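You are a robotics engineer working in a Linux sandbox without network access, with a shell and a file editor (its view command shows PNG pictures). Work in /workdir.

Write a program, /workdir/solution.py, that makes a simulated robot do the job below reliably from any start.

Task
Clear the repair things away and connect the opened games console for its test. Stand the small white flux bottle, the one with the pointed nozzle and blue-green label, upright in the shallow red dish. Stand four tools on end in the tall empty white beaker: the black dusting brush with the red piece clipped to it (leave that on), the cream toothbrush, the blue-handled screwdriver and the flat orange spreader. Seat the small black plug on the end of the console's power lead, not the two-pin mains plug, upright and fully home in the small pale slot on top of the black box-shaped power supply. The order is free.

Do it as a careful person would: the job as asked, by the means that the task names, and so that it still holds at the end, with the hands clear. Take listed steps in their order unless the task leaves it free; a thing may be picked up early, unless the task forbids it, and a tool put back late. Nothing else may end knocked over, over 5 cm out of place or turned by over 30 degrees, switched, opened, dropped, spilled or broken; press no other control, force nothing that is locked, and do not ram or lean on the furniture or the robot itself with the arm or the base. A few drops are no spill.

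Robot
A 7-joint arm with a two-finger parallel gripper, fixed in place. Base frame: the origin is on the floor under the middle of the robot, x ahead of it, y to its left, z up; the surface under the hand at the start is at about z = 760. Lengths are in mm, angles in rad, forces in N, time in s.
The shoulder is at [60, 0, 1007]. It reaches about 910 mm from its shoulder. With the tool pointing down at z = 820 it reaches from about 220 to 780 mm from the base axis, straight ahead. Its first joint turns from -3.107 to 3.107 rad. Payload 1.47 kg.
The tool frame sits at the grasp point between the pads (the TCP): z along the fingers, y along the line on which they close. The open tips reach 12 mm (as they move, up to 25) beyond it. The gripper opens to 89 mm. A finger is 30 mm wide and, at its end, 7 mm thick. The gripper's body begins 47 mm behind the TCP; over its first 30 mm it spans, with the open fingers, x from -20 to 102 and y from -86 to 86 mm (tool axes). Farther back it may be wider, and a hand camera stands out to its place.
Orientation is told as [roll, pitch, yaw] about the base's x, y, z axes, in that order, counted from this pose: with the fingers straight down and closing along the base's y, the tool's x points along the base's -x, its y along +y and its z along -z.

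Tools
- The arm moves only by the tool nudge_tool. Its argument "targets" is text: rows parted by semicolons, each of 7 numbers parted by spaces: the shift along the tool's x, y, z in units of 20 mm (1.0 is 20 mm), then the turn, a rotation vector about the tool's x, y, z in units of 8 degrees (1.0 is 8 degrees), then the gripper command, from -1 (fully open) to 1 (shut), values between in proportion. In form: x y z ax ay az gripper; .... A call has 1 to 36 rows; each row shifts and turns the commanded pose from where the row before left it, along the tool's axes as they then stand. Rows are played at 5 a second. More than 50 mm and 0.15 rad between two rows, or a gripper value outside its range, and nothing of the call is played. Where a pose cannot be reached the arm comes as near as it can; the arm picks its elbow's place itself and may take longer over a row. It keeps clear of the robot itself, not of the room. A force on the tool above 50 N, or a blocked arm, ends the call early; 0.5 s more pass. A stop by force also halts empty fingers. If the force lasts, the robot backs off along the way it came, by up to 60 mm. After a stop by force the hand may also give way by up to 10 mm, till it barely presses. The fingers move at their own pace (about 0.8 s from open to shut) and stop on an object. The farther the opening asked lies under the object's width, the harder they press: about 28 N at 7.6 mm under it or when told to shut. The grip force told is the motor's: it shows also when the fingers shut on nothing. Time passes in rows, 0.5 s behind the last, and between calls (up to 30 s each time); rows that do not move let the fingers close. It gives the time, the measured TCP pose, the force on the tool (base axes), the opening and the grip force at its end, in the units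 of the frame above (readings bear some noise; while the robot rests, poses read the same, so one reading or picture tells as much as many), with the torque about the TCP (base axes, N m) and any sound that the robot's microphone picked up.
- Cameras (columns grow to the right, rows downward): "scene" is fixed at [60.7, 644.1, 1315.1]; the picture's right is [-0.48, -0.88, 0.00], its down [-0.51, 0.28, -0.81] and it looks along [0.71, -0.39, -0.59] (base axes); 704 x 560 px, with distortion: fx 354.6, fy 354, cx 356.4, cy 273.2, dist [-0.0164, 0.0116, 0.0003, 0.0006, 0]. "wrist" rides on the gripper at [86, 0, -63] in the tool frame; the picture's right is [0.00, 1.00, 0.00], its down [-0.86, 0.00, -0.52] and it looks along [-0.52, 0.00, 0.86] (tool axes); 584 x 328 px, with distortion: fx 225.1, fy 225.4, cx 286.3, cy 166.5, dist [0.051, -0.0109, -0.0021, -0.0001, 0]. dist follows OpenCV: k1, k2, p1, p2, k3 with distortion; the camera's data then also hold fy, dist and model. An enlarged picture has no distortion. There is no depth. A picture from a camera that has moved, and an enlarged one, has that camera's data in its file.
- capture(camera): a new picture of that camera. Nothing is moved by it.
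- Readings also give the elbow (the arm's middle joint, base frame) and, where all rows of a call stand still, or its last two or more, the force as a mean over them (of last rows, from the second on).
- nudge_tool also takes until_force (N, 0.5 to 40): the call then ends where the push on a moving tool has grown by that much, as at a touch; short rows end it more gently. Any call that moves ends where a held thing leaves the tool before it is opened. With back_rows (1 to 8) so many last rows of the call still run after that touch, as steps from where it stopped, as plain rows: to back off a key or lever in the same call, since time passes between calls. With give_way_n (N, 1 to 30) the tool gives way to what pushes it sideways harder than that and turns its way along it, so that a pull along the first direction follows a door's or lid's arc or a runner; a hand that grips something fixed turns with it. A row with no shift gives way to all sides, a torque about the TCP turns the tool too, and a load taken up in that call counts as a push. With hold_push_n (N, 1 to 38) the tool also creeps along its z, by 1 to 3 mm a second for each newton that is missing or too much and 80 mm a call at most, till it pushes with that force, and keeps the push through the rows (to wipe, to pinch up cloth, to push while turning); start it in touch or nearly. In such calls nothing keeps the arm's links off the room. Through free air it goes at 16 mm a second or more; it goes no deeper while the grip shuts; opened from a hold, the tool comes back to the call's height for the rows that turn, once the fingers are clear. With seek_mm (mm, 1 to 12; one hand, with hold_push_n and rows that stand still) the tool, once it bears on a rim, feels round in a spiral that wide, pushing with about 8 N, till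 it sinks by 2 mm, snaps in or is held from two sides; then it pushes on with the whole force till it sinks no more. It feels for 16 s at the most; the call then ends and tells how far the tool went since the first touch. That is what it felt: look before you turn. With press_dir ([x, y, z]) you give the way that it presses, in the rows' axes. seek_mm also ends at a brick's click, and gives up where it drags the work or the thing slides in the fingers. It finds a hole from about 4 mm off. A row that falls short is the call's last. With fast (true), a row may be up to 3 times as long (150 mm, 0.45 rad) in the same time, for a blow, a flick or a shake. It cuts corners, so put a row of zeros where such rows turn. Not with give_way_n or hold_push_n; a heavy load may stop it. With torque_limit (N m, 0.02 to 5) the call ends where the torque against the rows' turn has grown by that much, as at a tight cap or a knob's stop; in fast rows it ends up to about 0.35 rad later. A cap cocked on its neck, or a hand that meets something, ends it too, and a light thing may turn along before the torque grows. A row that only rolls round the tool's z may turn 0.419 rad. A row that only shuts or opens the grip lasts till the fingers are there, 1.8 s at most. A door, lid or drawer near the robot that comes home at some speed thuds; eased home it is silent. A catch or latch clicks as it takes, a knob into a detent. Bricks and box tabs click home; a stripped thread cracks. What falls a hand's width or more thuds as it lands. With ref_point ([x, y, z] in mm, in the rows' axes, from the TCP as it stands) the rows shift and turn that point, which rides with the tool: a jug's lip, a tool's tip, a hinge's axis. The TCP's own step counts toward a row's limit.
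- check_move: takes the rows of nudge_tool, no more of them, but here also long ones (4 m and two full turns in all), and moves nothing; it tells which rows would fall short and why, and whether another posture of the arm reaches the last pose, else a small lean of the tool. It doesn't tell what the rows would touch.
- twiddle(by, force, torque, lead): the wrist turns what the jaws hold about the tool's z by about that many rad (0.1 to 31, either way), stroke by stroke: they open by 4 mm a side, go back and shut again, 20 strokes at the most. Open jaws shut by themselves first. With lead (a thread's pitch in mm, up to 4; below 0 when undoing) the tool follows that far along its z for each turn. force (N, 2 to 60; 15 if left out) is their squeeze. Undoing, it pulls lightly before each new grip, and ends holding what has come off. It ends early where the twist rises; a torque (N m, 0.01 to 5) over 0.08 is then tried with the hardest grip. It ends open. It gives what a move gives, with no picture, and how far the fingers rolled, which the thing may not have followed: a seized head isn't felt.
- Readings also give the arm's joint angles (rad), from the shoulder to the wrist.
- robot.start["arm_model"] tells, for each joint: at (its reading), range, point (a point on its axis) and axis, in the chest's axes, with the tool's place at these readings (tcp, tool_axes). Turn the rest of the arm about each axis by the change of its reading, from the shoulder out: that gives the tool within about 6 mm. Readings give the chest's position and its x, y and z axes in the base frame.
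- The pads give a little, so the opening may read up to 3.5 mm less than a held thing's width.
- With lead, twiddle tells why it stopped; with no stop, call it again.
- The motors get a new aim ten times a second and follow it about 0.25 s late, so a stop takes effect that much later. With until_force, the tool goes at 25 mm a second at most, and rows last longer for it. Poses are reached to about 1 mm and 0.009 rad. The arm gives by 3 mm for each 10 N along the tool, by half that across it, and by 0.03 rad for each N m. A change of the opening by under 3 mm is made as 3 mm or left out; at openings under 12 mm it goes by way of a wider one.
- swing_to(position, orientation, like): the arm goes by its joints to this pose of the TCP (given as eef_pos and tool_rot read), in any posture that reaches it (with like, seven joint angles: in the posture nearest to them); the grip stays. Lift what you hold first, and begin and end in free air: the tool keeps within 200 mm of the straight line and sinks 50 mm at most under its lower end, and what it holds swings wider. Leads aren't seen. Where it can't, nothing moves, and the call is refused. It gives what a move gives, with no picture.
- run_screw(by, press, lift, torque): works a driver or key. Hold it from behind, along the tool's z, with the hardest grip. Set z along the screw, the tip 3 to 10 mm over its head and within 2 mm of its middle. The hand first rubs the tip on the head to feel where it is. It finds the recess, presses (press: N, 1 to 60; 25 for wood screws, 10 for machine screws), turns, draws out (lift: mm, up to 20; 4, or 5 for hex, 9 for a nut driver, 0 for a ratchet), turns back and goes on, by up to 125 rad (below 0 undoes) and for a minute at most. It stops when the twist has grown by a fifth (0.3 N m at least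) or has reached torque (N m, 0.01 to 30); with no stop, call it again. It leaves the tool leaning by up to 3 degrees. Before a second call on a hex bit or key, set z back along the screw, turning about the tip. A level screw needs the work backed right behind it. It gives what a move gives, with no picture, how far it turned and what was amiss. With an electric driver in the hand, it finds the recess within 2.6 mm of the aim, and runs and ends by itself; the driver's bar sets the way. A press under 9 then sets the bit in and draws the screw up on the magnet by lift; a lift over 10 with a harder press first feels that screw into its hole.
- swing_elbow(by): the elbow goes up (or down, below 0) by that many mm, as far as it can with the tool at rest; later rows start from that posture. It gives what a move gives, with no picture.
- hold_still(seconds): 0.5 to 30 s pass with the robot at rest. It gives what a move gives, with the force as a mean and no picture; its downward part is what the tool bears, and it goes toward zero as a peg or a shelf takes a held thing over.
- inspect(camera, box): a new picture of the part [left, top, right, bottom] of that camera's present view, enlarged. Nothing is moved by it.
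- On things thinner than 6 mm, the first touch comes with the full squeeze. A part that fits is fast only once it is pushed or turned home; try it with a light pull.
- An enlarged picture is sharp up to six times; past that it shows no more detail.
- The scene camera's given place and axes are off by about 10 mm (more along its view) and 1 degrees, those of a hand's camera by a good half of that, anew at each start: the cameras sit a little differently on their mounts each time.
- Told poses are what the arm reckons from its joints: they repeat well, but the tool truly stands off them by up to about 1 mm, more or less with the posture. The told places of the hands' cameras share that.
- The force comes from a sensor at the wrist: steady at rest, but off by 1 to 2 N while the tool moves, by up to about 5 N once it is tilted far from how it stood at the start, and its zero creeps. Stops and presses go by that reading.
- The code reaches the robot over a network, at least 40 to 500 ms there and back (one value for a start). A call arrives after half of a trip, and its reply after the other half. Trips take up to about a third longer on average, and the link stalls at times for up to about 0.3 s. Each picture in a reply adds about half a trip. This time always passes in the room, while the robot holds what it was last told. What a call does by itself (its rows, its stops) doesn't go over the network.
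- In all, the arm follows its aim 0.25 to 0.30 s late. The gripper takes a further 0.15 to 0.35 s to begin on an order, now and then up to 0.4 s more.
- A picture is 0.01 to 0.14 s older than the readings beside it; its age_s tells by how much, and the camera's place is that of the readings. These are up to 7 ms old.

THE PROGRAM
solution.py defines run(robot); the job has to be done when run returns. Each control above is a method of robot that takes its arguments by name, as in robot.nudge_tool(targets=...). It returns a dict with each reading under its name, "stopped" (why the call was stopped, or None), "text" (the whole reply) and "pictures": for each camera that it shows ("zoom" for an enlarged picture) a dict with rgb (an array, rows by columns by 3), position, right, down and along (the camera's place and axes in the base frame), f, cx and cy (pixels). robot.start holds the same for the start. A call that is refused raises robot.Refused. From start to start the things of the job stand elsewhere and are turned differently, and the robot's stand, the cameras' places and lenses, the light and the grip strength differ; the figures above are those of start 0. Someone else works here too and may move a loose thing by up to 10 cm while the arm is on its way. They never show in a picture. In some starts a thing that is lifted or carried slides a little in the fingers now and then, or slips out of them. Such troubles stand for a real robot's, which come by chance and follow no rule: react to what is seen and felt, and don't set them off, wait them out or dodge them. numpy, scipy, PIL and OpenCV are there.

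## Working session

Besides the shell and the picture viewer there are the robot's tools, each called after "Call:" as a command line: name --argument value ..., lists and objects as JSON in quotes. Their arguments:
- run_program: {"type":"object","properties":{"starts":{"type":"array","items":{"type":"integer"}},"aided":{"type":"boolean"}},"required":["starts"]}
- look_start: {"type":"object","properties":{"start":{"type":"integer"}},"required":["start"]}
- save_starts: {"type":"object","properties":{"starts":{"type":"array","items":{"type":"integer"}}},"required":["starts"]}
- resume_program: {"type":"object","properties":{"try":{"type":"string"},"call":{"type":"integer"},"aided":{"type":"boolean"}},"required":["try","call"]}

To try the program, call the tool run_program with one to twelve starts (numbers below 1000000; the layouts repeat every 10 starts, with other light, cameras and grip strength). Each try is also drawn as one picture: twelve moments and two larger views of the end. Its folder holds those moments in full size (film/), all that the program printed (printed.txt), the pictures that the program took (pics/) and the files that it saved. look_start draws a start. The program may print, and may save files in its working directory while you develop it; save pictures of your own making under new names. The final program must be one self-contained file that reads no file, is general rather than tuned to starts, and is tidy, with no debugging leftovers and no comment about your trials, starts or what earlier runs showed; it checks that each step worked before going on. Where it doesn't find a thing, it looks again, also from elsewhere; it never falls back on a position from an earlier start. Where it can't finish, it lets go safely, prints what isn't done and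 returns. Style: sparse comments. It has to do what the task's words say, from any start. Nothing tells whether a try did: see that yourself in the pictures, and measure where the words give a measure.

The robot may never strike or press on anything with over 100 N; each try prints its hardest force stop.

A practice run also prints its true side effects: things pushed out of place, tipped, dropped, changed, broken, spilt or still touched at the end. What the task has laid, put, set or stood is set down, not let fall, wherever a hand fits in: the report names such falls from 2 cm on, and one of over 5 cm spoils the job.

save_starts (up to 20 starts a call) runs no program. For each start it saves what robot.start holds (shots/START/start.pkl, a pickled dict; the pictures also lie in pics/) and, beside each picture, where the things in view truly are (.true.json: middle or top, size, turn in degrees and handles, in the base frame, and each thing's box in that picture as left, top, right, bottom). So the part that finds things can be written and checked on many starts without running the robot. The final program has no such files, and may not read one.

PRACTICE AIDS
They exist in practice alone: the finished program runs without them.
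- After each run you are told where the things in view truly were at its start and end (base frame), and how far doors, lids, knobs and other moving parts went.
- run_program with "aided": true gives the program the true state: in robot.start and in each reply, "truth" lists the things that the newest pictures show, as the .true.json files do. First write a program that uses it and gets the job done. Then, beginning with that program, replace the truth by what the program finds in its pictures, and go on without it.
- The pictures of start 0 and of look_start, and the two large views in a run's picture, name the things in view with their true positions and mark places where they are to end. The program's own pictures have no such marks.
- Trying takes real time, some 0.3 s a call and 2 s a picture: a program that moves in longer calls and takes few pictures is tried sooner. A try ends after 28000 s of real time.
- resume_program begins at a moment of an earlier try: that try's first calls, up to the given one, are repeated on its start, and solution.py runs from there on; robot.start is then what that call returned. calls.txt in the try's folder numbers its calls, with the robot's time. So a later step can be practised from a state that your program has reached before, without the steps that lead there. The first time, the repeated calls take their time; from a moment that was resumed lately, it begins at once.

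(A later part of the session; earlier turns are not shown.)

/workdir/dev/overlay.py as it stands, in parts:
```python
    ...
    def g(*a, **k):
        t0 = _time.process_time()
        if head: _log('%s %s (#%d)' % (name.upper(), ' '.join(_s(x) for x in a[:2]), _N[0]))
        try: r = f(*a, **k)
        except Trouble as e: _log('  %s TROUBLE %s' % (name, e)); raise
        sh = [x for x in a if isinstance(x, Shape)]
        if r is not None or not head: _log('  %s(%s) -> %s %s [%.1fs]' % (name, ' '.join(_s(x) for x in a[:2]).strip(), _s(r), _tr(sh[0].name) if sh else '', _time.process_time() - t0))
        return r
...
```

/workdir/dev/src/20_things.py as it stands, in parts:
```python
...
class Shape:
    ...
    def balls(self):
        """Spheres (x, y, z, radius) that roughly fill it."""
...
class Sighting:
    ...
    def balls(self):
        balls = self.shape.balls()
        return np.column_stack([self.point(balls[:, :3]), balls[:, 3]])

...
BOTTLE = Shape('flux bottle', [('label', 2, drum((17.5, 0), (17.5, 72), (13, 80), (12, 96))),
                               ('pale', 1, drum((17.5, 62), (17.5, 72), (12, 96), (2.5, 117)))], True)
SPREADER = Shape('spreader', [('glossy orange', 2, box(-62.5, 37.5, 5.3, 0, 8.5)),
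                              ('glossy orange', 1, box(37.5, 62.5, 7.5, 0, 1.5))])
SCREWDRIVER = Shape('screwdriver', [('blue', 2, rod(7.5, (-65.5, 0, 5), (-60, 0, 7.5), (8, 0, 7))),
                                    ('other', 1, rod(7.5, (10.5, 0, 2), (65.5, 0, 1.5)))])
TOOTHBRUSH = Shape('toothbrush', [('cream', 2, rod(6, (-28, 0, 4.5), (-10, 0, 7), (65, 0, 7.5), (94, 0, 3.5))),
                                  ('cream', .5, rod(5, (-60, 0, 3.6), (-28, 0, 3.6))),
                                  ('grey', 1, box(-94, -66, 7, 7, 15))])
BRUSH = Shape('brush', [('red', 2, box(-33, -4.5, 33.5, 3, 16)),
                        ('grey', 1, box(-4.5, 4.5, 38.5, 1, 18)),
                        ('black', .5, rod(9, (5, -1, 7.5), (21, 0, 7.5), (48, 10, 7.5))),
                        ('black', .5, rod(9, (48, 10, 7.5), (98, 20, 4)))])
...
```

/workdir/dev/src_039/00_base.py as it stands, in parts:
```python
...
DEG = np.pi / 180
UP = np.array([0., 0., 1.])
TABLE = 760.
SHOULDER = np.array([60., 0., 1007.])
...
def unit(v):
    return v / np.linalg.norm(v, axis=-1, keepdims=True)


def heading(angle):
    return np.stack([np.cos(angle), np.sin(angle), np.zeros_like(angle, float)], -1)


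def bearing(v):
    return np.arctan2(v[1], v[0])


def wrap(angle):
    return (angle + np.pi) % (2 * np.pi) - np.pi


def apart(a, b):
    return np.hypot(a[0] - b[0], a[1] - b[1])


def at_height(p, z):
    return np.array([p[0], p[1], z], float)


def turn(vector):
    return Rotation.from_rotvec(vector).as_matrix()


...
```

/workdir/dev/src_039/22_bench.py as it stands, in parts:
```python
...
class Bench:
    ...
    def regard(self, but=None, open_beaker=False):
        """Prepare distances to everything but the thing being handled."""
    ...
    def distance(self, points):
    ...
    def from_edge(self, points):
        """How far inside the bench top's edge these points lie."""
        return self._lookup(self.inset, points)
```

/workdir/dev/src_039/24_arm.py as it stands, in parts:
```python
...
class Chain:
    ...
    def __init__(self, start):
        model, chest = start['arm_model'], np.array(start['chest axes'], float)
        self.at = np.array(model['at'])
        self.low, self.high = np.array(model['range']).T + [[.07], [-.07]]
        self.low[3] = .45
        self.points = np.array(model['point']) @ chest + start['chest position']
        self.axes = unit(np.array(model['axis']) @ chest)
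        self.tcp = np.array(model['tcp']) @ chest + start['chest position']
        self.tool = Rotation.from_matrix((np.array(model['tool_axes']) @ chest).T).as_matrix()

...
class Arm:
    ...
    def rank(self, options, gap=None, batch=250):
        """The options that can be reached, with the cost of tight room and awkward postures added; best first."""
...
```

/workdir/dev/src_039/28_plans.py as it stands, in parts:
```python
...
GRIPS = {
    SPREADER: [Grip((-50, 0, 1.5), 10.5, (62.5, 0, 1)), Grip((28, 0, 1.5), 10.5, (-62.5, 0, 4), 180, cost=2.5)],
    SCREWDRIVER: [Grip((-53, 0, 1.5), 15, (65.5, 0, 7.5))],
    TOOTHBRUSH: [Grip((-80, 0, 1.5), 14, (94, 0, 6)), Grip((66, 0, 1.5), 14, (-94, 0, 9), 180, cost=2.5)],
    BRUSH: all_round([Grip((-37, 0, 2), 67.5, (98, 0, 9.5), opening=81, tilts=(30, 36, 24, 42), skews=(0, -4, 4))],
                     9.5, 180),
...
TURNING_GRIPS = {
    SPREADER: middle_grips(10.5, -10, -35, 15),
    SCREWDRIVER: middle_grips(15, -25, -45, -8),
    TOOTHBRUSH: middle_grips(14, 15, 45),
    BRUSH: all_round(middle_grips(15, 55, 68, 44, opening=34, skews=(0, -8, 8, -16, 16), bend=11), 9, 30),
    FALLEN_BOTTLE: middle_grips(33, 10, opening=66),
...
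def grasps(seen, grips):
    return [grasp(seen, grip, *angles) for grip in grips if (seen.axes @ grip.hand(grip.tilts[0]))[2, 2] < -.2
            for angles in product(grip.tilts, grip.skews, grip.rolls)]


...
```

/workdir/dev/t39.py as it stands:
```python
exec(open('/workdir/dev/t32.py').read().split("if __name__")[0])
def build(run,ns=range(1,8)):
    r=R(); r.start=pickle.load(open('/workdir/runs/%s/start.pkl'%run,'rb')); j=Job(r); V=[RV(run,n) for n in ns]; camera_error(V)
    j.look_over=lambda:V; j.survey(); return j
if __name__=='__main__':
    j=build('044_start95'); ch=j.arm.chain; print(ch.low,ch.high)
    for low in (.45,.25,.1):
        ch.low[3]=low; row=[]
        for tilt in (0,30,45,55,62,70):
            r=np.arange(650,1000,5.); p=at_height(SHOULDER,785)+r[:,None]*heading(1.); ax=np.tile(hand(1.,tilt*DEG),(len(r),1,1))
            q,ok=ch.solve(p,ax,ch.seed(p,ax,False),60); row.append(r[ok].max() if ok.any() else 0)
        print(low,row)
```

View /workdir/v/ends044.png

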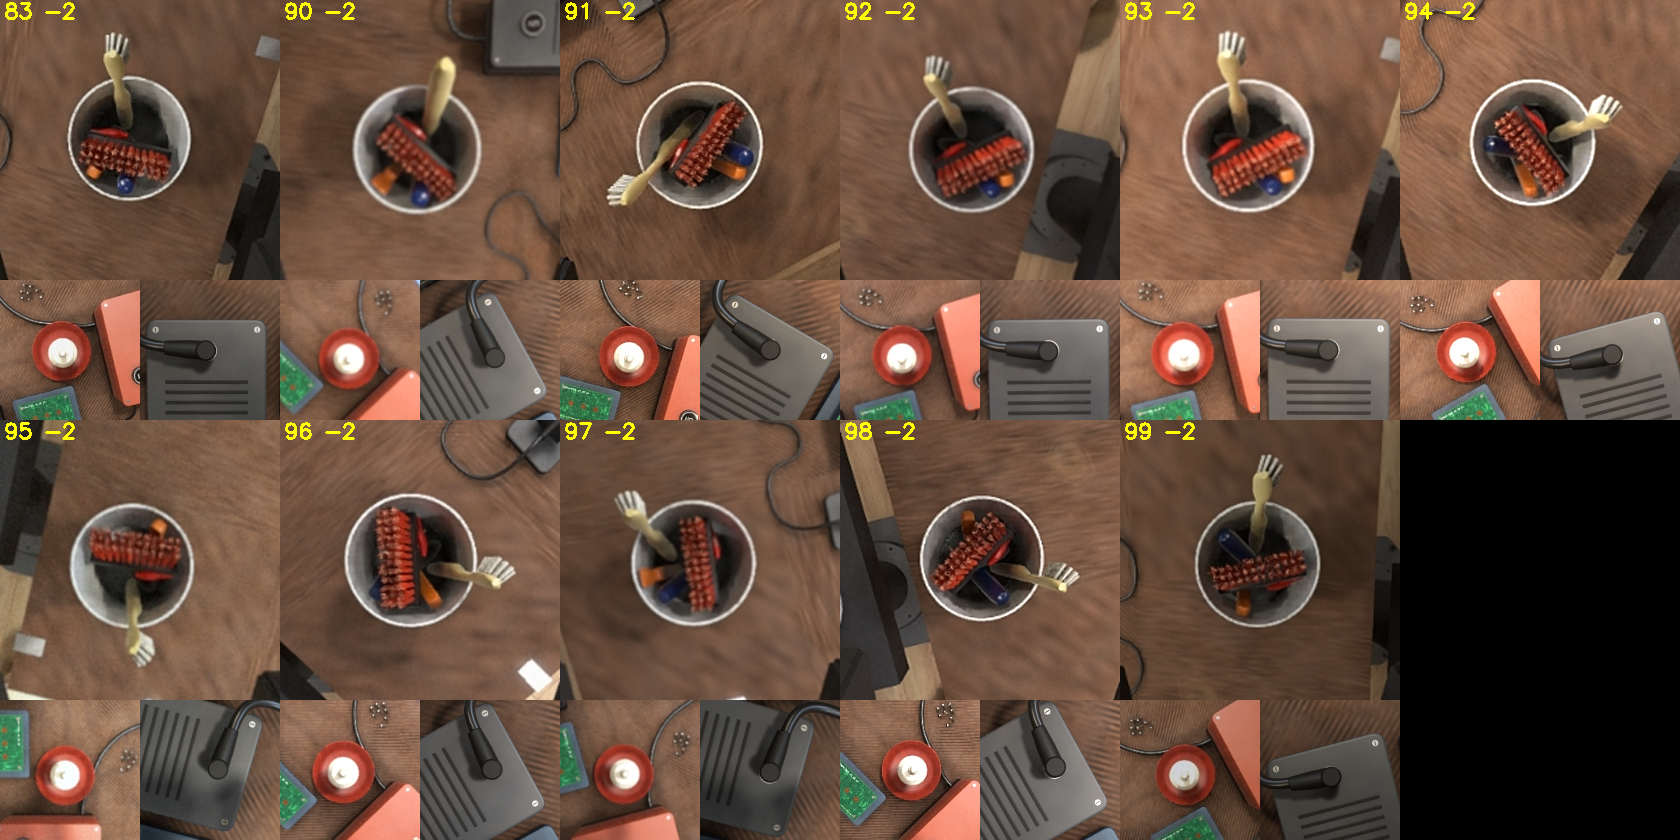

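View /workdir/v/ends043.png

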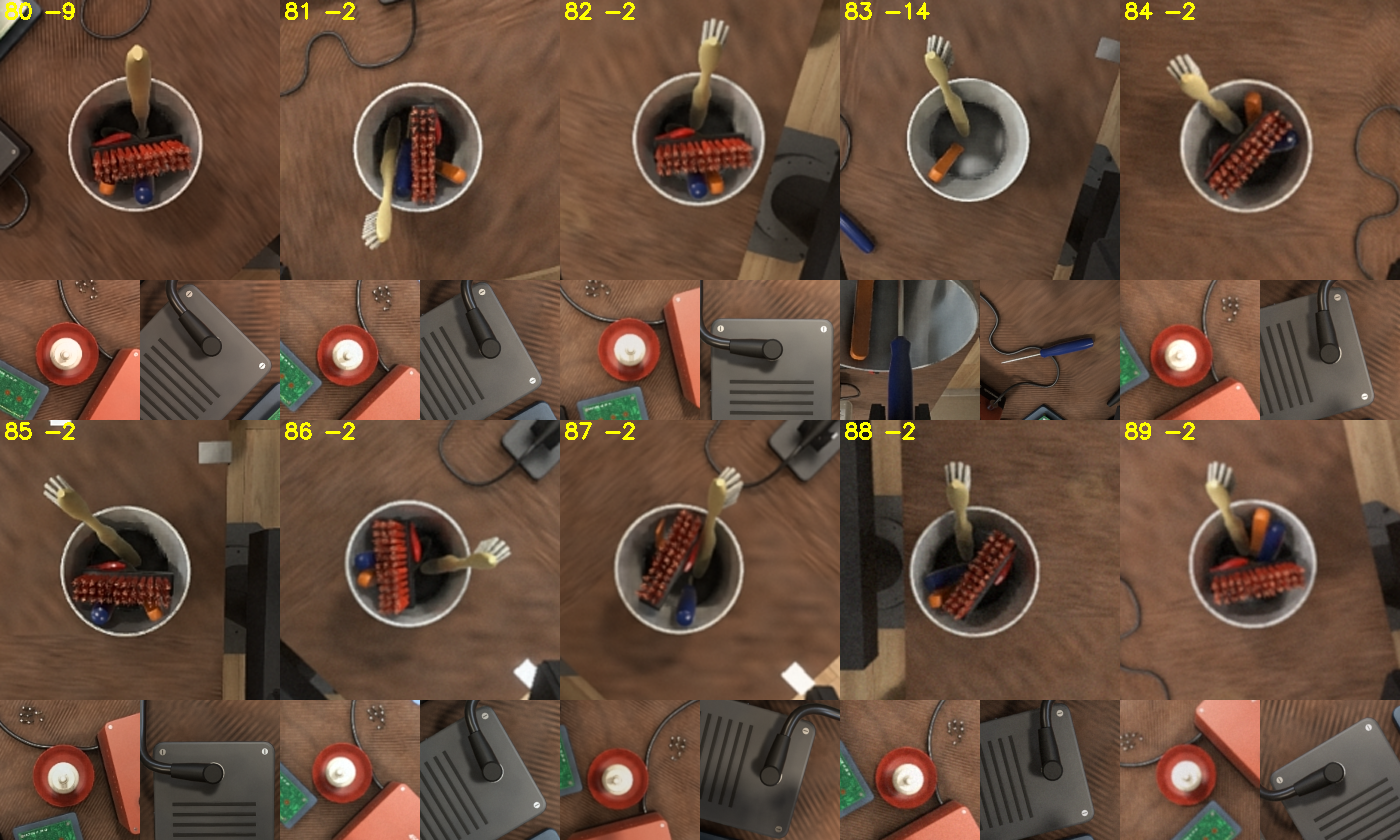

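```bash
cd /workdir; cat dev/src/00_base.py dev/src/22_bench.py; cat dev/t32.py | head -40; ls runs/044_start95; sed -n 1,30p runs/044_start95/printed.txt | cut -c1-200
```

```text
"""Stand the repair tools in the beaker and the flux bottle in the dish, and plug the console in.

Lengths are in mm and angles in rad. Places are in the base frame unless a name says otherwise.
"""
from contextlib import contextmanager, suppress
from dataclasses import dataclass, replace
from itertools import combinations, product

import cv2
import numpy as np
from scipy import ndimage
from scipy.optimize import least_squares
from scipy.spatial import cKDTree
from scipy.spatial.transform import Rotation

DEG = np.pi / 180
UP = np.array([0., 0., 1.])
TABLE = 760.
SHOULDER = np.array([60., 0., 1007.])

OPEN = 89.
TOOL_DOWN = np.diag([-1., 1., -1.])
CAMERA = np.array([86., 0., -63.])
CAMERA_AXES = np.array([[0., 1., 0.], [-.8558, 0., -.5174], [-.5174, 0., .8558]]).T


class Trouble(Exception):
    """A step did not work out."""


class Refusal(Trouble):
    """The robot did not take a call, and nothing moved."""


def unit(v):
    return v / np.linalg.norm(v, axis=-1, keepdims=True)


def heading(angle):
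    return np.stack([np.cos(angle), np.sin(angle), np.zeros_like(angle, float)], -1)


def bearing(v):
    return np.arctan2(v[1], v[0])


def wrap(angle):
    return (angle + np.pi) % (2 * np.pi) - np.pi


def apart(a, b):
    return np.hypot(a[0] - b[0], a[1] - b[1])


def at_height(p, z):
    return np.array([p[0], p[1], z], float)


def turn(vector):
    return Rotation.from_rotvec(vector).as_matrix()


def turn_between(a, b):
    axis = np.cross(a, b)
    sine = np.linalg.norm(axis)
    return turn(axis / max(sine, 1e-9) * np.arctan2(sine, a @ b))


def hand(azimuth, tilt=0., roll=0.):
    """Tool axes with the camera on the side `azimuth` and the fingers tilted towards that side."""
    ahead = heading(azimuth)
    x = np.cos(tilt) * ahead + np.sin(tilt) * UP
    z = np.sin(tilt) * ahead - np.cos(tilt) * UP
    return turn(roll * ahead) @ np.stack([x, np.cross(z, x), z], 1)


def tip_reach(gap):
    """How far the finger tips stand beyond the TCP."""
    return np.sqrt(55 ** 2 - (35.5 - (OPEN - gap) / 2) ** 2) - 29.9


# ---------------------------------------------------------------- room on the bench

class Bench:
    """Where the things of the job are, where the hand last touched them, and how high everything else stands."""
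    CELL = 8.
    CORNER = np.array([120., -500., TABLE + CELL / 2])
    SIZE = (112, 182, 28)
    LEVELS = (np.arange(SIZE[2]) + 1) * CELL
    LOW_CLUTTER = 90.

    def __init__(self):
        self.things, self.touched = {}, {}
        self.heights = np.zeros(self.SIZE[:2])
        self.inset = np.zeros(self.SIZE[:2])
        self.beaker_top = BEAKER_HEIGHT
        self.field = np.full(self.SIZE, 200.)
        self.hollow = None
        self.contents = np.zeros((0, 3))

    def carve(self, views):
        """Space is free wherever a camera sees the wood through it. Only pale things can be tall."""
        grid = self._grid()
        wood, solid, pale = np.zeros((3, *self.SIZE), np.float32)
        for view in views:
            known = view.cover([corners for seen in self.things.values() for corners in seen.solids()])
            view.maps['bare'] = cv2.erode(np.nan_to_num(view.colour('wood')), np.ones((3, 3)))
            view.maps['clutter'] = view.colour('other') * (1 - cv2.dilate(known, np.ones((9, 9))))
            wood += view.sample('bare', grid) > .6
            clutter = view.sample('clutter', grid) > .5
            solid += clutter
            pale += clutter & (view.sample('pale', grid) > .5)
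        filled = np.cumprod(wood == 0, axis=2) * (solid >= 2)
        filled *= (self.LEVELS <= self.LOW_CLUTTER) | (pale >= .75 * solid)
        heights = (filled * self.LEVELS).max(2) * (self.inset > self.CELL)
        self.heights = np.maximum(ndimage.grey_opening(heights, 2), np.minimum(heights, self.CELL))

    def _grid(self):
        return self.CORNER + np.moveaxis(np.indices(self.SIZE), 0, -1) * self.CELL

    def outline(self, views):
        """The bench top is the hull of the large patches of its wood."""
        level = self._grid()[:, :, 0]
        bare = mean_seen(np.array([view.sample('bench', level) for view in views]), 0) > .45
        patches, _ = ndimage.label(ndimage.binary_opening(bare, np.ones((4, 4))))
        cells = np.argwhere((patches > 0) & (np.bincount(patches.ravel())[patches] > 120))
        top = np.zeros(self.SIZE[:2], np.uint8)
        if len(cells) > 3:
            cv2.fillConvexPoly(top, cv2.convexHull(cells[:, ::-1].astype(np.int32)), 1)
        self.inset = (ndimage.distance_transform_edt(top) - ndimage.distance_transform_edt(1 - top)) * self.CELL

    def regard(self, but=None, open_beaker=False):
        """Prepare distances to everything but the thing being handled."""
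        heights = self.heights.copy()
        self.hollow = self.things[BEAKER].place if open_beaker else None
        for shape, seen in self.things.items():
            if shape is not but and not (shape is BEAKER and open_beaker):
                for corners in seen.solids():
                    cells = np.round((corners - self.CORNER)[:, 1::-1] / self.CELL).astype(np.int32)
                    top = self.beaker_top if shape is BEAKER else corners[:, 2].max() - TABLE
                    part = cv2.fillConvexPoly(np.zeros_like(heights), cv2.convexHull(cells), float(top))
                    heights = np.maximum(heights, part)
        if but in self.things and self.things[but].tumbled:
            heights = self._lowered(heights, self.things[but].balls())
        free = self.LEVELS - self.CELL / 2 > heights[..., None]
        self.field = ndimage.distance_transform_edt(free, self.CELL) - self.CELL / 2

    def _lowered(self, heights, balls):
        """What a thing lies on must not keep the fingers from it."""
        gaps, nearest = cKDTree(balls[:, :2]).query(self._grid()[:, :, 0, :2])
        lift = np.maximum(balls[:, 2] - balls[:, 3] - TABLE, 0)[nearest] * (gaps < balls[nearest, 3] + 35)
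        return np.clip(lift - 10, heights - lift, heights)

    def _lookup(self, values, points):
        cells = np.moveaxis((points - self.CORNER) / self.CELL, -1, 0)
        return ndimage.map_coordinates(values, cells[:values.ndim], order=1, mode='nearest')

    def distance(self, points):
        beyond = np.maximum(points[..., 2] - TABLE - self.SIZE[2] * self.CELL, 0)
        distance = self._lookup(self.field, points) + .8 * beyond
        if self.hollow is not None:
            off = points - self.hollow
            wall = np.hypot(np.hypot(off[..., 0], off[..., 1]) - BEAKER_RADIUS + 1.5,
                            np.maximum(off[..., 2] - BEAKER_HEIGHT + 1.5, 0))
            distance = np.minimum(distance, wall - 1.5)
            near = np.hypot(off[..., 0], off[..., 1]) < BEAKER_RADIUS + 20
            if len(self.contents):
                distance[near] = np.minimum(distance[near], cKDTree(self.contents).query(off[near])[0] + 1)
        return distance

    def from_edge(self, points):
        """How far inside the bench top's edge these points lie."""
        return self._lookup(self.inset, points)
exec(open('/workdir/dev/lab.py').read())
class R: pass
def rebuild(run,ns):
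    r=R(); r.start=pickle.load(open(glob.glob('/workdir/runs/%s*/start.pkl'%run)[0],'rb')); j=Job(r); V=[RV(run,n) for n in ns]
    j.look_over=lambda:V; j.survey(); return j,V
if __name__=='__main__':
    j,V=rebuild('029_start50',range(10,17))
    j.things.pop(BOTTLE,None); s=tumbles(FALLEN_BOTTLE,V,np.array([500,200,800.]),200)[0]; j.things[FALLEN_BOTTLE]=s; j.bench.carve(V); j.bench.regard(but=FALLEN_BOTTLE)
    print(s.middle,s.yaw/DEG,j.things[BEAKER].place)
    for name,G,op in (('body',middle_grips(33,10),66),('body-15',middle_grips(33,-10),66),('body faces',all_round(middle_grips(33,10,-10),17.5,20),66),('body faces 50',all_round(middle_grips(33,10,-10),17.5,20),52),('neck',middle_grips(24,-46),66),('neck48',middle_grips(24,-46),48),('direct',GRIPS[FALLEN_BOTTLE],70),('direct52',GRIPS[FALLEN_BOTTLE],52)):
        r=j.arm.rank(grasps(s,G),op); print(name,[(round(o.cost,1),o.note[1].face,o.note[1].direction,o.note[2:]) for o in r[:3]])
calls.txt
film
film.png
log.txt
pics
printed.txt
solution.py
start.pkl
v01.pkl
v02.pkl
v03.pkl
v04.pkl
v05.pkl
v06.pkl
v07.pkl
v08.pkl
v09.pkl
v10.pkl
v11.pkl
v12.pkl
v13.pkl
v14.pkl
v15.pkl
v16.pkl
v17.pkl
v18.pkl
v19.pkl
v20.pkl
v21.pkl
v22.pkl
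v23.pkl
v24.pkl
v25.pkl
v26.pkl
v27.pkl
v28.pkl
v29.pkl
v30.pkl
v31.pkl
v32.pkl
v33.pkl
v34.pkl
v35.pkl
v36.pkl
v37.pkl
v38.pkl
v39.pkl
v40.pkl
v41.pkl
v42.pkl
v43.pkl
v44.pkl
v45.pkl
v46.pkl
v47.pkl
v48.pkl
v49.pkl
v50.pkl
v51.pkl
v52.pkl
v53.pkl
v54.pkl
v55.pkl
v56.pkl
v57.pkl
v58.pkl
v59.pkl
v60.pkl
v61.pkl
v62.pkl
v63.pkl
v64.pkl
v65.pkl
v66.pkl
v67.pkl
v68.pkl
v69.pkl
v70.pkl
v71.pkl
v72.pkl
v73.pkl
v74.pkl
v75.pkl
v76.pkl
v77.pkl
v78.pkl
v79.pkl
v80.pkl
v81.pkl
v82.pkl
v83.pkl
v84.pkl
v85.pkl
v86.pkl
v87.pkl
v88.pkl
v89.pkl
v90.pkl
v91.pkl
v92.pkl
v93.pkl
v94.pkl
v95.pkl
v96.pkl
v97.pkl
v98.pkl
v99.pkl
Trouble: there is no clear way for the hand.
Trouble: there is no clear way for the hand.
Trouble: there is no clear way for the hand.
Trouble: there is no clear way for the hand.
Trouble: there is no clear way for the hand.
Trouble: there is no clear way for the hand.
Trouble: there is no clear way for the hand.
Trouble: there is no clear way for the hand.
Not done: screwdriver.
```

```bash
cd /workdir; cat dev/src/20_things.py
```

```text
# ---------------------------------------------------------------- things

def box(x0, x1, half_width, z0, z1):
    return np.array(list(product((x0, x1), (-half_width, half_width), (z0, z1))), float)


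def drum(*rings, x=0.):
    """An upright round solid from (radius, height) pairs."""
    circle = heading(np.arange(0, 360, 10) * DEG)
    return np.concatenate([circle * radius + [x, 0, z] for radius, z in rings])


def rod(z, *rings):
    """A lying round solid from (x, y, radius) triples."""
    circle = np.roll(heading(np.arange(0, 360, 30) * DEG), 1, axis=1)
    return np.concatenate([circle * radius + [x, y, z] for x, y, radius in rings])


@dataclass(eq=False)
class Shape:
    """Convex parts as (colour, weight, corners), over the bench top; the first is the one searched for."""
    name: str
    parts: list
    round: bool = False
    least: float = .45

    def balls(self):
        """Spheres (x, y, z, radius) that roughly fill it."""
        balls = []
        for _, _, corners in self.parts:
            low, high = corners.min(0), corners.max(0)
            radius = np.sort(high - low)[1] / 2
            reach = np.maximum((high - low) / 2 - radius, 0)
            count = int(reach.max() / 6) + 2
            balls += [(*((low + high) / 2 + reach * s), radius) for s in np.linspace(-1, 1, count)]
        return np.array(balls)


@dataclass(eq=False)
class Sighting:
    shape: Shape
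    place: np.ndarray
    axes: np.ndarray
    score: float = 0.
    tumbled: bool = False

    @property
    def yaw(self):
        return bearing(self.axes[:, 0])

    @property
    def middle(self):
        corners = np.vstack(self.solids())
        return (corners.min(0) + corners.max(0)) / 2

    def point(self, local):
        return self.place + np.asarray(local, float) @ self.axes.T

    def solids(self):
        return [self.point(corners) for _, _, corners in self.shape.parts]

    def balls(self):
        balls = self.shape.balls()
        return np.column_stack([self.point(balls[:, :3]), balls[:, 3]])

    def carried(self, p, axes):
        """From the axes of a tool at this pose into the base frame."""
        return replace(self, place=p + axes @ self.place, axes=axes @ self.axes)

    def held(self, p, axes):
        return replace(self, place=(self.place - p) @ axes, axes=axes.T @ self.axes)


BEAKER_RADIUS, BEAKER_HEIGHT, BEAKER_FLOOR = 47.5, 130., 4.
DISH_FLOOR = 4.
SUPPLY_HEIGHT, SOCKET = 48., np.array([61.5, 0., 48.])
BARREL_END, BARREL_LENGTH = np.array([0., 0., 2.]), 19.

BEAKER = Shape('beaker', [('grey', 1, drum((43, 0), (BEAKER_RADIUS, BEAKER_HEIGHT)))], True)
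DISH = Shape('dish', [('red', 1, drum((31, 0), (40, 11), (43, 19)))], True)
BOTTLE = Shape('flux bottle', [('label', 2, drum((17.5, 0), (17.5, 72), (13, 80), (12, 96))),
                               ('pale', 1, drum((17.5, 62), (17.5, 72), (12, 96), (2.5, 117)))], True)
SPREADER = Shape('spreader', [('glossy orange', 2, box(-62.5, 37.5, 5.3, 0, 8.5)),
                              ('glossy orange', 1, box(37.5, 62.5, 7.5, 0, 1.5))])
SCREWDRIVER = Shape('screwdriver', [('blue', 2, rod(7.5, (-65.5, 0, 5), (-60, 0, 7.5), (8, 0, 7))),
                                    ('other', 1, rod(7.5, (10.5, 0, 2), (65.5, 0, 1.5)))])
TOOTHBRUSH = Shape('toothbrush', [('cream', 2, rod(6, (-28, 0, 4.5), (-10, 0, 7), (65, 0, 7.5), (94, 0, 3.5))),
                                  ('cream', .5, rod(5, (-60, 0, 3.6), (-28, 0, 3.6))),
                                  ('grey', 1, box(-94, -66, 7, 7, 15))])
BRUSH = Shape('brush', [('red', 2, box(-33, -4.5, 33.5, 3, 16)),
                        ('grey', 1, box(-4.5, 4.5, 38.5, 1, 18)),
                        ('black', .5, rod(9, (5, -1, 7.5), (21, 0, 7.5), (48, 10, 7.5))),
                        ('black', .5, rod(9, (48, 10, 7.5), (98, 20, 4)))])
SUPPLY = Shape('power supply', [('grey', 1, box(-78, 78, 35, 0, SUPPLY_HEIGHT)),
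                                ('light', .5, drum((6, SUPPLY_HEIGHT), x=SOCKET[0]))], least=.35)
PLUG = Shape('plug', [('dark', 1, np.vstack([drum((5, 15), (5, 18.6), x=-3), rod(18, (19, 0, 3))]))], least=.42)

ON_ITS_SIDE = Sighting(BOTTLE, np.array([48, 0, 17.5]), turn([0, -np.pi / 2, 0]))
BODY, NECK = ON_ITS_SIDE.solids()
FALLEN_BOTTLE = Shape('flux bottle', [('white', 2, BODY), ('label', 1, BODY), ('pale', 1, NECK), ('light', .5, NECK)],
                      least=.52)


def mean_seen(values, axis, unseen=0.):
    seen = np.isfinite(values)
    count = seen.sum(axis)
    return np.where(count > 0, np.where(seen, values, 0).sum(axis) / np.maximum(count, 1), unseen)


def agreement(sighting, views, moves, pivot, margin):
    """For each small shift and turn: how much more the parts have their colours inside than outside."""
    turns = turn(moves[:, 3:]).transpose(0, 2, 1)
    total = np.zeros(len(moves))
    for colour, weight, corners in sighting.shape.parts:
        depth = np.sort(np.ptp(corners, axis=0))[:2].max() / 2 * .7
        steps = []
        for view in views:
            points, outward = view.outline(sighting.point(corners))
            pixel = np.linalg.norm(points[0] - view.place) / view.focal[0]
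            near = max(margin, pixel)
            offsets = np.array([-min(3 * near, depth), -min(near, depth / 1.5), 1.3 * near, 3 * near])
            probes = (points + offsets[:, None, None] * outward - pivot).reshape(-1, 3)
            values = view.sample(colour, probes @ turns + (pivot + moves[:, :3])[:, None]).reshape(len(moves), 4, -1)
            steps.append((values[:, :2].sum(1) - values[:, 2:].sum(1)) / 2)
        steps = np.hstack(steps)
        total += weight * np.nansum(steps, 1) / np.maximum(np.isfinite(steps).sum(1), 34)
    return total / sum(part[1] for part in sighting.shape.parts)


def refine(sighting, views, steps, shifts=np.eye(3)[:2], turns=(UP,), pivot=(0, 0, 0)):
    """Pattern search along some directions, and about some axes through a point of the thing."""
    size = max(np.abs(corners - pivot).max() for _, _, corners in sighting.shape.parts)
    freedoms = [(*shift, 0, 0, 0) for shift in shifts]
    freedoms += [(0, 0, 0, *(axis * 1.5 / size)) for axis in turns
                 if not (sighting.shape.round and abs(axis @ sighting.axes[:, 2]) > .9)]
    pattern = np.array(list(product((0, -1, 1), repeat=len(freedoms)))) @ np.array(freedoms, float)
    for step in steps:
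        for _ in range(4):
            centre = sighting.point(pivot)
            scores = agreement(sighting, views, pattern * step, centre, step)
            best = scores.argmax()
            shift, rotation = pattern[best, :3] * step, turn(pattern[best, 3:] * step)
            sighting = replace(sighting, place=centre + shift + rotation @ (sighting.place - centre),
                               axes=rotation @ sighting.axes, score=scores[best])
            if best == 0:
                break
    return sighting


def guesses(like, views, low, high, count):
    """The likeliest places and yaws within a patch for a thing that is as high and as tilted as this one."""
    shape, level, tilt = like.shape, like.place[2], turn(-UP * like.yaw) @ like.axes
    colour, corners = shape.parts[0][0], shape.parts[0][2] @ tilt.T
    extent = np.ptp(corners[:, :2], axis=0)
    cell = np.clip(extent.min() / 4, 2, 6)
    middle = at_height((corners.min(0) + corners.max(0)) / 2, .75 * corners[:, 2].max())
    x, y = np.meshgrid(np.arange(low[0], high[0], cell), np.arange(low[1], high[1], cell), indexing='ij')
    grid = np.stack([x, y, np.full_like(x, level + middle[2])], -1)
    values = np.array([view.sample(colour, grid) for view in views])
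    image = (np.nansum(values, 0) / (np.isfinite(values).sum(0) + .5)).astype(np.float32)
    half = int(extent.max() * .6 / cell) + 5
    yaws = np.arange(0, np.pi, 4 if shape.round else min(extent.min() / extent.max(), .25))
    responses = []
    for yaw in yaws:
        inside = np.zeros((2 * half + 1,) * 2, np.uint8)
        flat = ((corners - middle) @ turn(UP * yaw).T)[:, 1::-1] / cell + half
        cv2.fillConvexPoly(inside, cv2.convexHull(np.round(flat).astype(np.int32)), 1)
        around = cv2.dilate(inside, np.ones((9, 9))) - cv2.dilate(inside, np.ones((3, 3)))
        responses.append(cv2.filter2D(image, -1, inside / inside.sum() - around / around.sum()))
    best, which = np.max(responses, 0), np.argmax(responses, 0)
    peaks = np.argwhere((best == ndimage.maximum_filter(best, half)) & (best > .12))
    peaks = sorted(map(tuple, peaks), key=lambda at: -best[at])[:count]
    return [replace(like, place=at_height(grid[at] - turn(UP * yaw) @ middle, level), axes=turn(UP * yaw) @ tilt)
            for at in peaks for yaw in yaws[which[at]] + np.array([0] if shape.round else [0, np.pi])]


def best_of(starts, views, was=None, within=np.inf):
    """The best sighting that these guesses lead to, or None if there is no good one.

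    An earlier sighting is a guess too, and where a thing's ends look alike it tells which way the thing points.
    """
    def merit(seen):
        if was is None:
            return seen.score
        return (apart(seen.place, was.place) < within) * (seen.score + .08 * (seen.axes[:, 0] @ was.axes[:, 0] > .8))

    found = [refine(start, views, (3, 1.5, .8)) for start in (*starts, was) if start is not None]
    if not found:
        return None
    best = max(found, key=merit)
    ends = [best] if best.shape.round else [best, replace(best, axes=turn(UP * np.pi) @ best.axes)]
    best = max((refine(end, views, (3, 1.5, .8, .3)) for end in ends), key=merit)
    least = best.shape.least if was is None else min(best.shape.least, .3 if best.tumbled else Shape.least)
    return best if min(best.score, merit(best)) > least else None


def find_near(was, view, within):
    return best_of(guesses(was, [view], was.place - within - 70, was.place + within + 70, 5), [view], was, within)


def lying(shape, roll=0., pitch=0., height=0.):
    """A thing that is rolled and pitched, with its lowest corner this high over the bench."""
    seen = Sighting(shape, np.zeros(3), Rotation.from_euler('xy', [roll, pitch]).as_matrix())
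    return replace(seen, place=(TABLE + height - np.vstack(seen.solids())[:, 2].min()) * UP)


def settle(seen, views, steps):
    """Refine a sighting in every way that shows. Only the brush shows how it is rolled."""
    turns = (UP, np.cross(UP, heading(seen.yaw)), seen.axes[:, 0])[:3 if seen.shape is BRUSH else 2]
    return refine(replace(seen, tumbled=True), views, steps, np.eye(3), turns, seen.shape.parts[0][2].mean(0))


def tumbles(shape, views, near, reach):
    """The likeliest poses of a thing that has fallen near a place and may lean on other things; best first."""
    rolls = np.arange(0, 360, 90) * DEG if shape is BRUSH else [0]
    pitches = (0, -.3, .3, -.6, .6, *[1.5] * (shape is FALLEN_BOTTLE))
    found = [guess for lie in product(rolls, pitches, (0, 22, SUPPLY_HEIGHT))
             for guess in guesses(lying(shape, *lie), views, near - reach, near + reach, reach // 60)]
    for improve, keep in ((lambda seen: refine(seen, views, (5,), turns=()), 50),
                          (lambda seen: refine(seen, views, (5, 3), np.eye(3), pivot=shape.parts[0][2].mean(0)), 8),
                          (lambda seen: settle(seen, views, (5, 3, 1.5)), 8)):
        found = sorted(map(improve, found), key=lambda seen: -seen.score)[:keep]
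    return found


def level_shifts(guess, reach, step):
    return guess + np.mgrid[-reach:reach:step, -reach:reach:step, :1].reshape(3, -1).T


def peak(centres, scores, least):
    return centres[scores > scores.max() - .03].mean(0) if scores.max() > least else None


def arcs(view, centres, radii, angles):
    """The picture's brightness along level arcs, by radius, centre and angle."""
    return np.array([view.sample('light', centres[:, None] + heading(angles) * radius) for radius in radii])


def ring_centre(view, guess, reach):
    """The middle of the socket's pale ring, or None."""
    centres = level_shifts(guess, reach, .3)
    hole, inner, outer, top = arcs(view, centres, (2.3, 3.5, 5.4, 6.6), np.arange(0, 360, 10) * DEG)
    edges = [np.nansum(np.tanh(step / .2), 1) / 36 for step in (outer - top, inner - hole)]
    return peak(centres, np.abs(edges[0]) + edges[1], 1.2)


def barrel_centre(view, guess, ahead):
    """The middle of an end of the plug's barrel, which is darker than any shadow, from its edge `ahead`; or None."""
    centres = level_shifts(guess, 9, .3)
    centres = centres[np.abs((centres - guess) @ np.cross(UP, ahead)) < 3.5]
    light = arcs(view, centres, (2, 3.4, 4.8, 5.8), bearing(ahead) + np.arange(-65, 66, 5) * DEG)
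    inside = light[:3].max(0)
    darkest = np.percentile(np.nan_to_num(inside), 10)
    edge = np.tanh((light[3] - inside) / .3) * ramp(inside - darkest, .5, .2)
    return peak(centres, np.nan_to_num(edge).mean(1), .2)


def rim_centre(view, guess):
    """The middle of the beaker's rim, which shows as a thin bright line, or None."""
    centres = np.vstack([level_shifts(guess + rise * UP, 14, 1) for rise in np.linspace(-6, 6, 9)])
    outward = heading(np.arange(0, 360, 5) * DEG)
    across = 3.5 * unit(np.cross(guess + outward * BEAKER_RADIUS - view.place, np.cross(UP, outward)))
    rim, *sides = (view.sample('light', centres[:, None] + outward * (BEAKER_RADIUS - 1) + side * across)
                   for side in (0, -1, 1))
    ridge = np.tanh((rim - np.maximum(*sides)) / .08)
    return peak(centres, np.nansum(ridge, 1) / np.maximum(np.isfinite(ridge).sum(1), 25), .3)
```

```bash
cd /workdir; cat > dev/t40.py <<'E'
exec(open('/workdir/dev/t39.py').read().split("if __name__=='__main__':\n    j=build")[0])
import sys,time
def best(j,shape,G):
    r=j.arm.rank(grasps(j.things[shape],G),G[0].opening); return r[0].cost if r else np.inf
if __name__=='__main__':
  rng=np.random.default_rng(1); out=[]
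  for s in map(int,sys.argv[1:]):
    j=build('044_start%d'%s)
    pickle.dump({k.name:(v.place,v.axes) for k,v in j.things.items()},open('/workdir/dev/lay%d.pkl'%s,'wb'))
    for shape in (SPREADER,SCREWDRIVER,BRUSH,TOOTHBRUSH,BOTTLE):
        was=j.things[shape]; j.bench.regard(but=shape); n=bad=0; badl=[]
        for a in np.arange(0,360,30)*DEG:
            d=rng.uniform(60,100); seen=replace(was,place=was.place+d*heading(a),axes=turn(UP*rng.uniform(-30,30)*DEG)@was.axes)
            b=seen.balls()
            if (j.bench.distance(b[:,:3])-b[:,3]).min()<5 or j.bench.from_edge(b[:,:3]).min()<10: continue
            j.things[shape]=seen; c=best(j,shape,GRIPS[shape]); n+=1
            if c>11 and shape in TURNING_GRIPS: c=best(j,shape,TURNING_GRIPS[shape])
            if c>11: bad+=1; badl.append((round(apart(seen.place,SHOULDER)),round(wrap(seen.yaw-bearing(seen.place-SHOULDER))/DEG))); out.append((s,shape.name,seen.place,seen.axes))
            j.things[shape]=was
        print(s,shape.name,'r=%d'%apart(was.place,SHOULDER),'%d/%d'%(bad,n),badl,flush=True)
  pickle.dump(out,open('/workdir/dev/far_%s.pkl'%sys.argv[1],'wb'))
E
(python3 dev/t40.py 90 91 92 93 94 > /tmp/a.txt 2>&1 &) ; timeout 560 python3 dev/t40.py 95 96 97 98 99 > /tmp/b.txt 2>&1; sleep 10; cat /tmp/a.txt /tmp/b.txt
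```

```text
90 spreader r=503 0/8 []
90 screwdriver r=636 0/10 []
90 brush r=810 0/1 []
90 toothbrush r=292 0/6 []
90 flux bottle r=829 3/9 [(900, -38), (915, -58), (907, -49)]
91 spreader r=360 0/11 []
91 screwdriver r=487 0/8 []
91 brush r=726 0/1 []
91 toothbrush r=257 0/6 []
91 flux bottle r=720 0/10 []
92 spreader r=419 0/7 []
92 screwdriver r=679 0/10 []
92 brush r=797 0/1 []
92 toothbrush r=382 0/11 []
92 flux bottle r=578 0/10 []
93 spreader r=262 0/9 []
93 screwdriver r=490 0/7 []
93 brush r=762 0/0 []
93 toothbrush r=579 0/7 []
93 flux bottle r=831 1/12 [(920, -69)]
94 spreader r=238 0/5 []
94 screwdriver r=648 0/9 []
94 brush r=763 0/0 []
94 toothbrush r=420 0/5 []
94 flux bottle r=712 0/4 []
95 spreader r=479 0/8 []
95 screwdriver r=820 4/12 [(864, 97), (887, 67), (887, 106), (874, 89)]
95 brush r=777 0/0 []
95 toothbrush r=660 0/6 []
95 flux bottle r=539 0/10 []
96 spreader r=406 0/9 []
96 screwdriver r=765 0/9 []
96 brush r=779 0/0 []
96 toothbrush r=421 0/5 []
96 flux bottle r=629 0/12 []
97 spreader r=387 0/8 []
97 screwdriver r=672 0/12 []
97 brush r=750 0/0 []
97 toothbrush r=461 0/7 []
97 flux bottle r=497 0/7 []
98 spreader r=361 0/8 []
98 screwdriver r=796 0/12 []
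98 brush r=765 0/1 []
98 toothbrush r=477 0/7 []
98 flux bottle r=579 0/10 []
99 spreader r=448 0/9 []
99 screwdriver r=612 0/8 []
99 brush r=751 0/1 []
99 toothbrush r=296 0/6 []
99 flux bottle r=705 0/11 []
```

```bash
cd /workdir; cat > dev/t41.py <<'E'
exec(open('/workdir/dev/t40.py').read().split("if __name__=='__main__':\n  rng")[0])
j=build('044_start90'); was=j.things[BOTTLE]; j.bench.regard(but=BOTTLE); u=unit(at_height(was.place-SHOULDER,0))
G0=GRIPS[BOTTLE][0]
for name,G in (('now',[G0]),('62',[replace(G0,tilts=(38,46,54,62))]),('62,70',[replace(G0,tilts=(38,46,54,62,70))]),('high',[replace(G0,point=(0,0,52),tilts=(38,46,54,62,70))]),('fine',[replace(G0,tilts=(38,46,54,62),skews=tuple(range(0,360,5)))])):
  for low in (.45,.2):
    j.arm.chain.low[3]=low; row=[]
    for r in range(860,925,8):
        j.things[BOTTLE]=replace(was,place=at_height(SHOULDER+r*u,TABLE)); rk=j.arm.rank(grasps(j.things[BOTTLE],G),70); row.append('%d:%s'%(r,'%.1f/%d'%(rk[0].cost,rk[0].note[2]) if rk else '-'))
    print(name,low,*row,flush=True)
print(j.arm.chain.low,j.arm.chain.high,j.arm.robot.start['arm_model']['range'])
E
timeout 560 python3 dev/t41.py
```

```text
now 0.45 860:0.7/46 868:0.7/46 876:0.9/46 884:1.3/54 892:1.9/54 900:- 908:- 916:- 924:-
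now 0.2 860:0.2/38 868:0.7/46 876:0.7/46 884:1.3/54 892:1.3/54 900:- 908:- 916:- 924:-
62 0.45 860:0.7/46 868:0.7/46 876:0.9/46 884:1.3/54 892:1.8/62 900:2.7/62 908:- 916:- 924:-
62 0.2 860:0.2/38 868:0.7/46 876:0.7/46 884:1.3/54 892:1.3/54 900:2.0/62 908:- 916:- 924:-
62,70 0.45 860:0.7/46 868:0.7/46 876:0.9/46 884:1.3/54 892:1.8/62 900:2.7/62 908:- 916:- 924:-
62,70 0.2 860:0.2/38 868:0.7/46 876:0.7/46 884:1.3/54 892:1.3/54 900:2.0/62 908:- 916:- 924:-
high 0.45 860:0.7/46 868:0.7/46 876:0.8/46 884:1.3/54 892:1.7/54 900:2.2/62 908:- 916:- 924:-
high 0.2 860:0.2/38 868:0.7/46 876:0.7/46 884:1.2/46 892:1.3/54 900:1.9/62 908:3.2/70 916:- 924:-
fine 0.45 860:0.7/46 868:0.7/46 876:0.7/46 884:1.3/54 892:1.7/54 900:2.7/62 908:- 916:- 924:-
fine 0.2 860:0.2/38 868:0.7/46 876:0.7/46 884:1.2/46 892:1.3/54 900:2.0/62 908:- 916:- 924:-
[-2.98 -1.95 -2.98  0.2  -2.98 -1.59 -2.98] [2.98 1.99 2.98 3.09 2.98 3.04 2.98] [[-3.05433, 3.05433], [-2.02458, 2.05949], [-3.05433, 3.05433], [-0.05236, 3.15905], [-3.05433, 3.05433], [-1.65806, 3.10669], [-3.05433, 3.05433]]
```

```bash
cd /workdir; cat > dev/t42.py <<'E'
exec(open('/workdir/dev/t40.py').read().split("if __name__=='__main__':\n  rng")[0])
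rng=np.random.default_rng(1)
for s in range(90,100):
    j=build('044_start%d'%s); shape=BRUSH; was=j.things[shape]; j.bench.regard(but=shape); b=was.balls()
    print(s,was.place.round(),round(was.yaw/DEG),'room %.0f edge %.0f'%((j.bench.distance(b[:,:3])-b[:,3]).min(),j.bench.from_edge(b[:,:3]).min()),end=' ')
    n=0; badl=[]
    for a in np.arange(0,360,30)*DEG:
        d=rng.uniform(60,100); seen=replace(was,place=was.place+d*heading(a),axes=turn(UP*rng.uniform(-30,30)*DEG)@was.axes); b=seen.balls()
        if (j.bench.distance(b[:,:3])-b[:,3]).min()<-4 or j.bench.from_edge(b[:,:3]).min()<10: continue
        j.things[shape]=seen; c=best(j,shape,GRIPS[shape]); n+=1
        if c>11: c=best(j,shape,TURNING_GRIPS[shape])
        if c>11: badl.append((round(apart(seen.place,SHOULDER)),round(wrap(seen.yaw-bearing(seen.place-SHOULDER))/DEG),round((j.bench.distance(b[:,:3])-b[:,3]).min())))
        j.things[shape]=was
    print(n,badl,flush=True)
E
timeout 570 python3 dev/t42.py
```

```text
90 [835. 235. 760.] 11 room 2 edge 252 3 []
91 [786.  36. 760.] 10 room 9 edge 162 1 []
92 [836. 185. 760.] 10 room 20 edge 298 3 []
93 [786. 234. 760.] 11 room -10 edge 268 2 [(845, -37, -3)]
94 [787. 234. 760.] 11 room 17 edge 267 1 []
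95 [784. 282. 760.] 11 room 13 edge 229 1 []
96 [786. 285. 760.] 10 room 14 edge 220 3 []
97 [788. 185. 760.] 10 room 12 edge 318 2 []
98 [789. 233. 760.] 11 room 22 edge 274 3 []
99 [788. 185. 760.] 10 room 12 edge 310 4 []
```

```bash
cd /workdir; cat > dev/t43.py <<'E'
exec(open('/workdir/dev/t40.py').read().split("if __name__=='__main__':\n  rng")[0])
j=build('044_start95'); was=j.things[SCREWDRIVER]; j.bench.regard(but=SCREWDRIVER); u=unit(at_height(was.place-SHOULDER,0)); az=bearing(u)
T=TURNING_GRIPS[SCREWDRIVER]
V={'now':T,'t55':[replace(g,tilts=g.tilts+(55,)) for g in T],'t55 s55':[replace(g,tilts=g.tilts+(55,),skews=g.skews+(-55,55),opening=70) for g in T]}
for name,G in V.items():
  for rel in (60,90,120):
    row=[]
    for r in range(830,905,10):
        j.things[SCREWDRIVER]=replace(was,place=at_height(SHOULDER+r*u,TABLE),axes=turn(UP*(az+rel*DEG))); rk=j.arm.rank(grasps(j.things[SCREWDRIVER],G),G[0].opening); row.append('%d:%s'%(r,'%.1f/%d/%d'%(rk[0].cost,*rk[0].note[2:4]) if rk else '-'))
    print(name,rel,*row,flush=True)
E
timeout 560 python3 dev/t43.py
```

```text
now 60 830:2.9/35/-20 840:3.6/35/-30 850:4.2/35/-30 860:4.3/45/-30 870:4.9/45/-30 880:6.4/45/-42 890:7.2/45/-42 900:-
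now 90 830:- 840:- 850:- 860:- 870:- 880:- 890:- 900:-
now 120 830:3.9/45/20 840:4.5/45/30 850:5.0/45/30 860:6.7/45/42 870:7.7/45/42 880:- 890:- 900:-
t55 60 830:2.9/35/-20 840:3.6/35/-30 850:4.2/35/-30 860:4.3/45/-30 870:4.9/45/-30 880:6.4/45/-42 890:6.9/55/-42 900:7.6/55/-42
t55 90 830:7.4/55/42 840:- 850:- 860:- 870:- 880:- 890:- 900:-
t55 120 830:3.9/45/20 840:4.4/55/20 850:5.0/45/30 860:5.7/55/30 870:6.5/55/30 880:7.5/55/42 890:- 900:-
t55 s55 60 830:2.9/35/-20 840:3.6/35/-30 850:4.2/35/-30 860:4.3/45/-30 870:4.9/45/-30 880:6.4/45/-42 890:6.9/55/-42 900:7.6/55/-42
t55 s55 90 830:7.4/55/42 840:8.9/45/55 850:9.7/55/55 860:10.2/55/55 870:- 880:- 890:- 900:-
t55 s55 120 830:3.9/45/20 840:4.4/55/20 850:5.0/45/30 860:5.7/55/30 870:6.5/55/30 880:7.5/55/42 890:10.9/55/55 900:-
```

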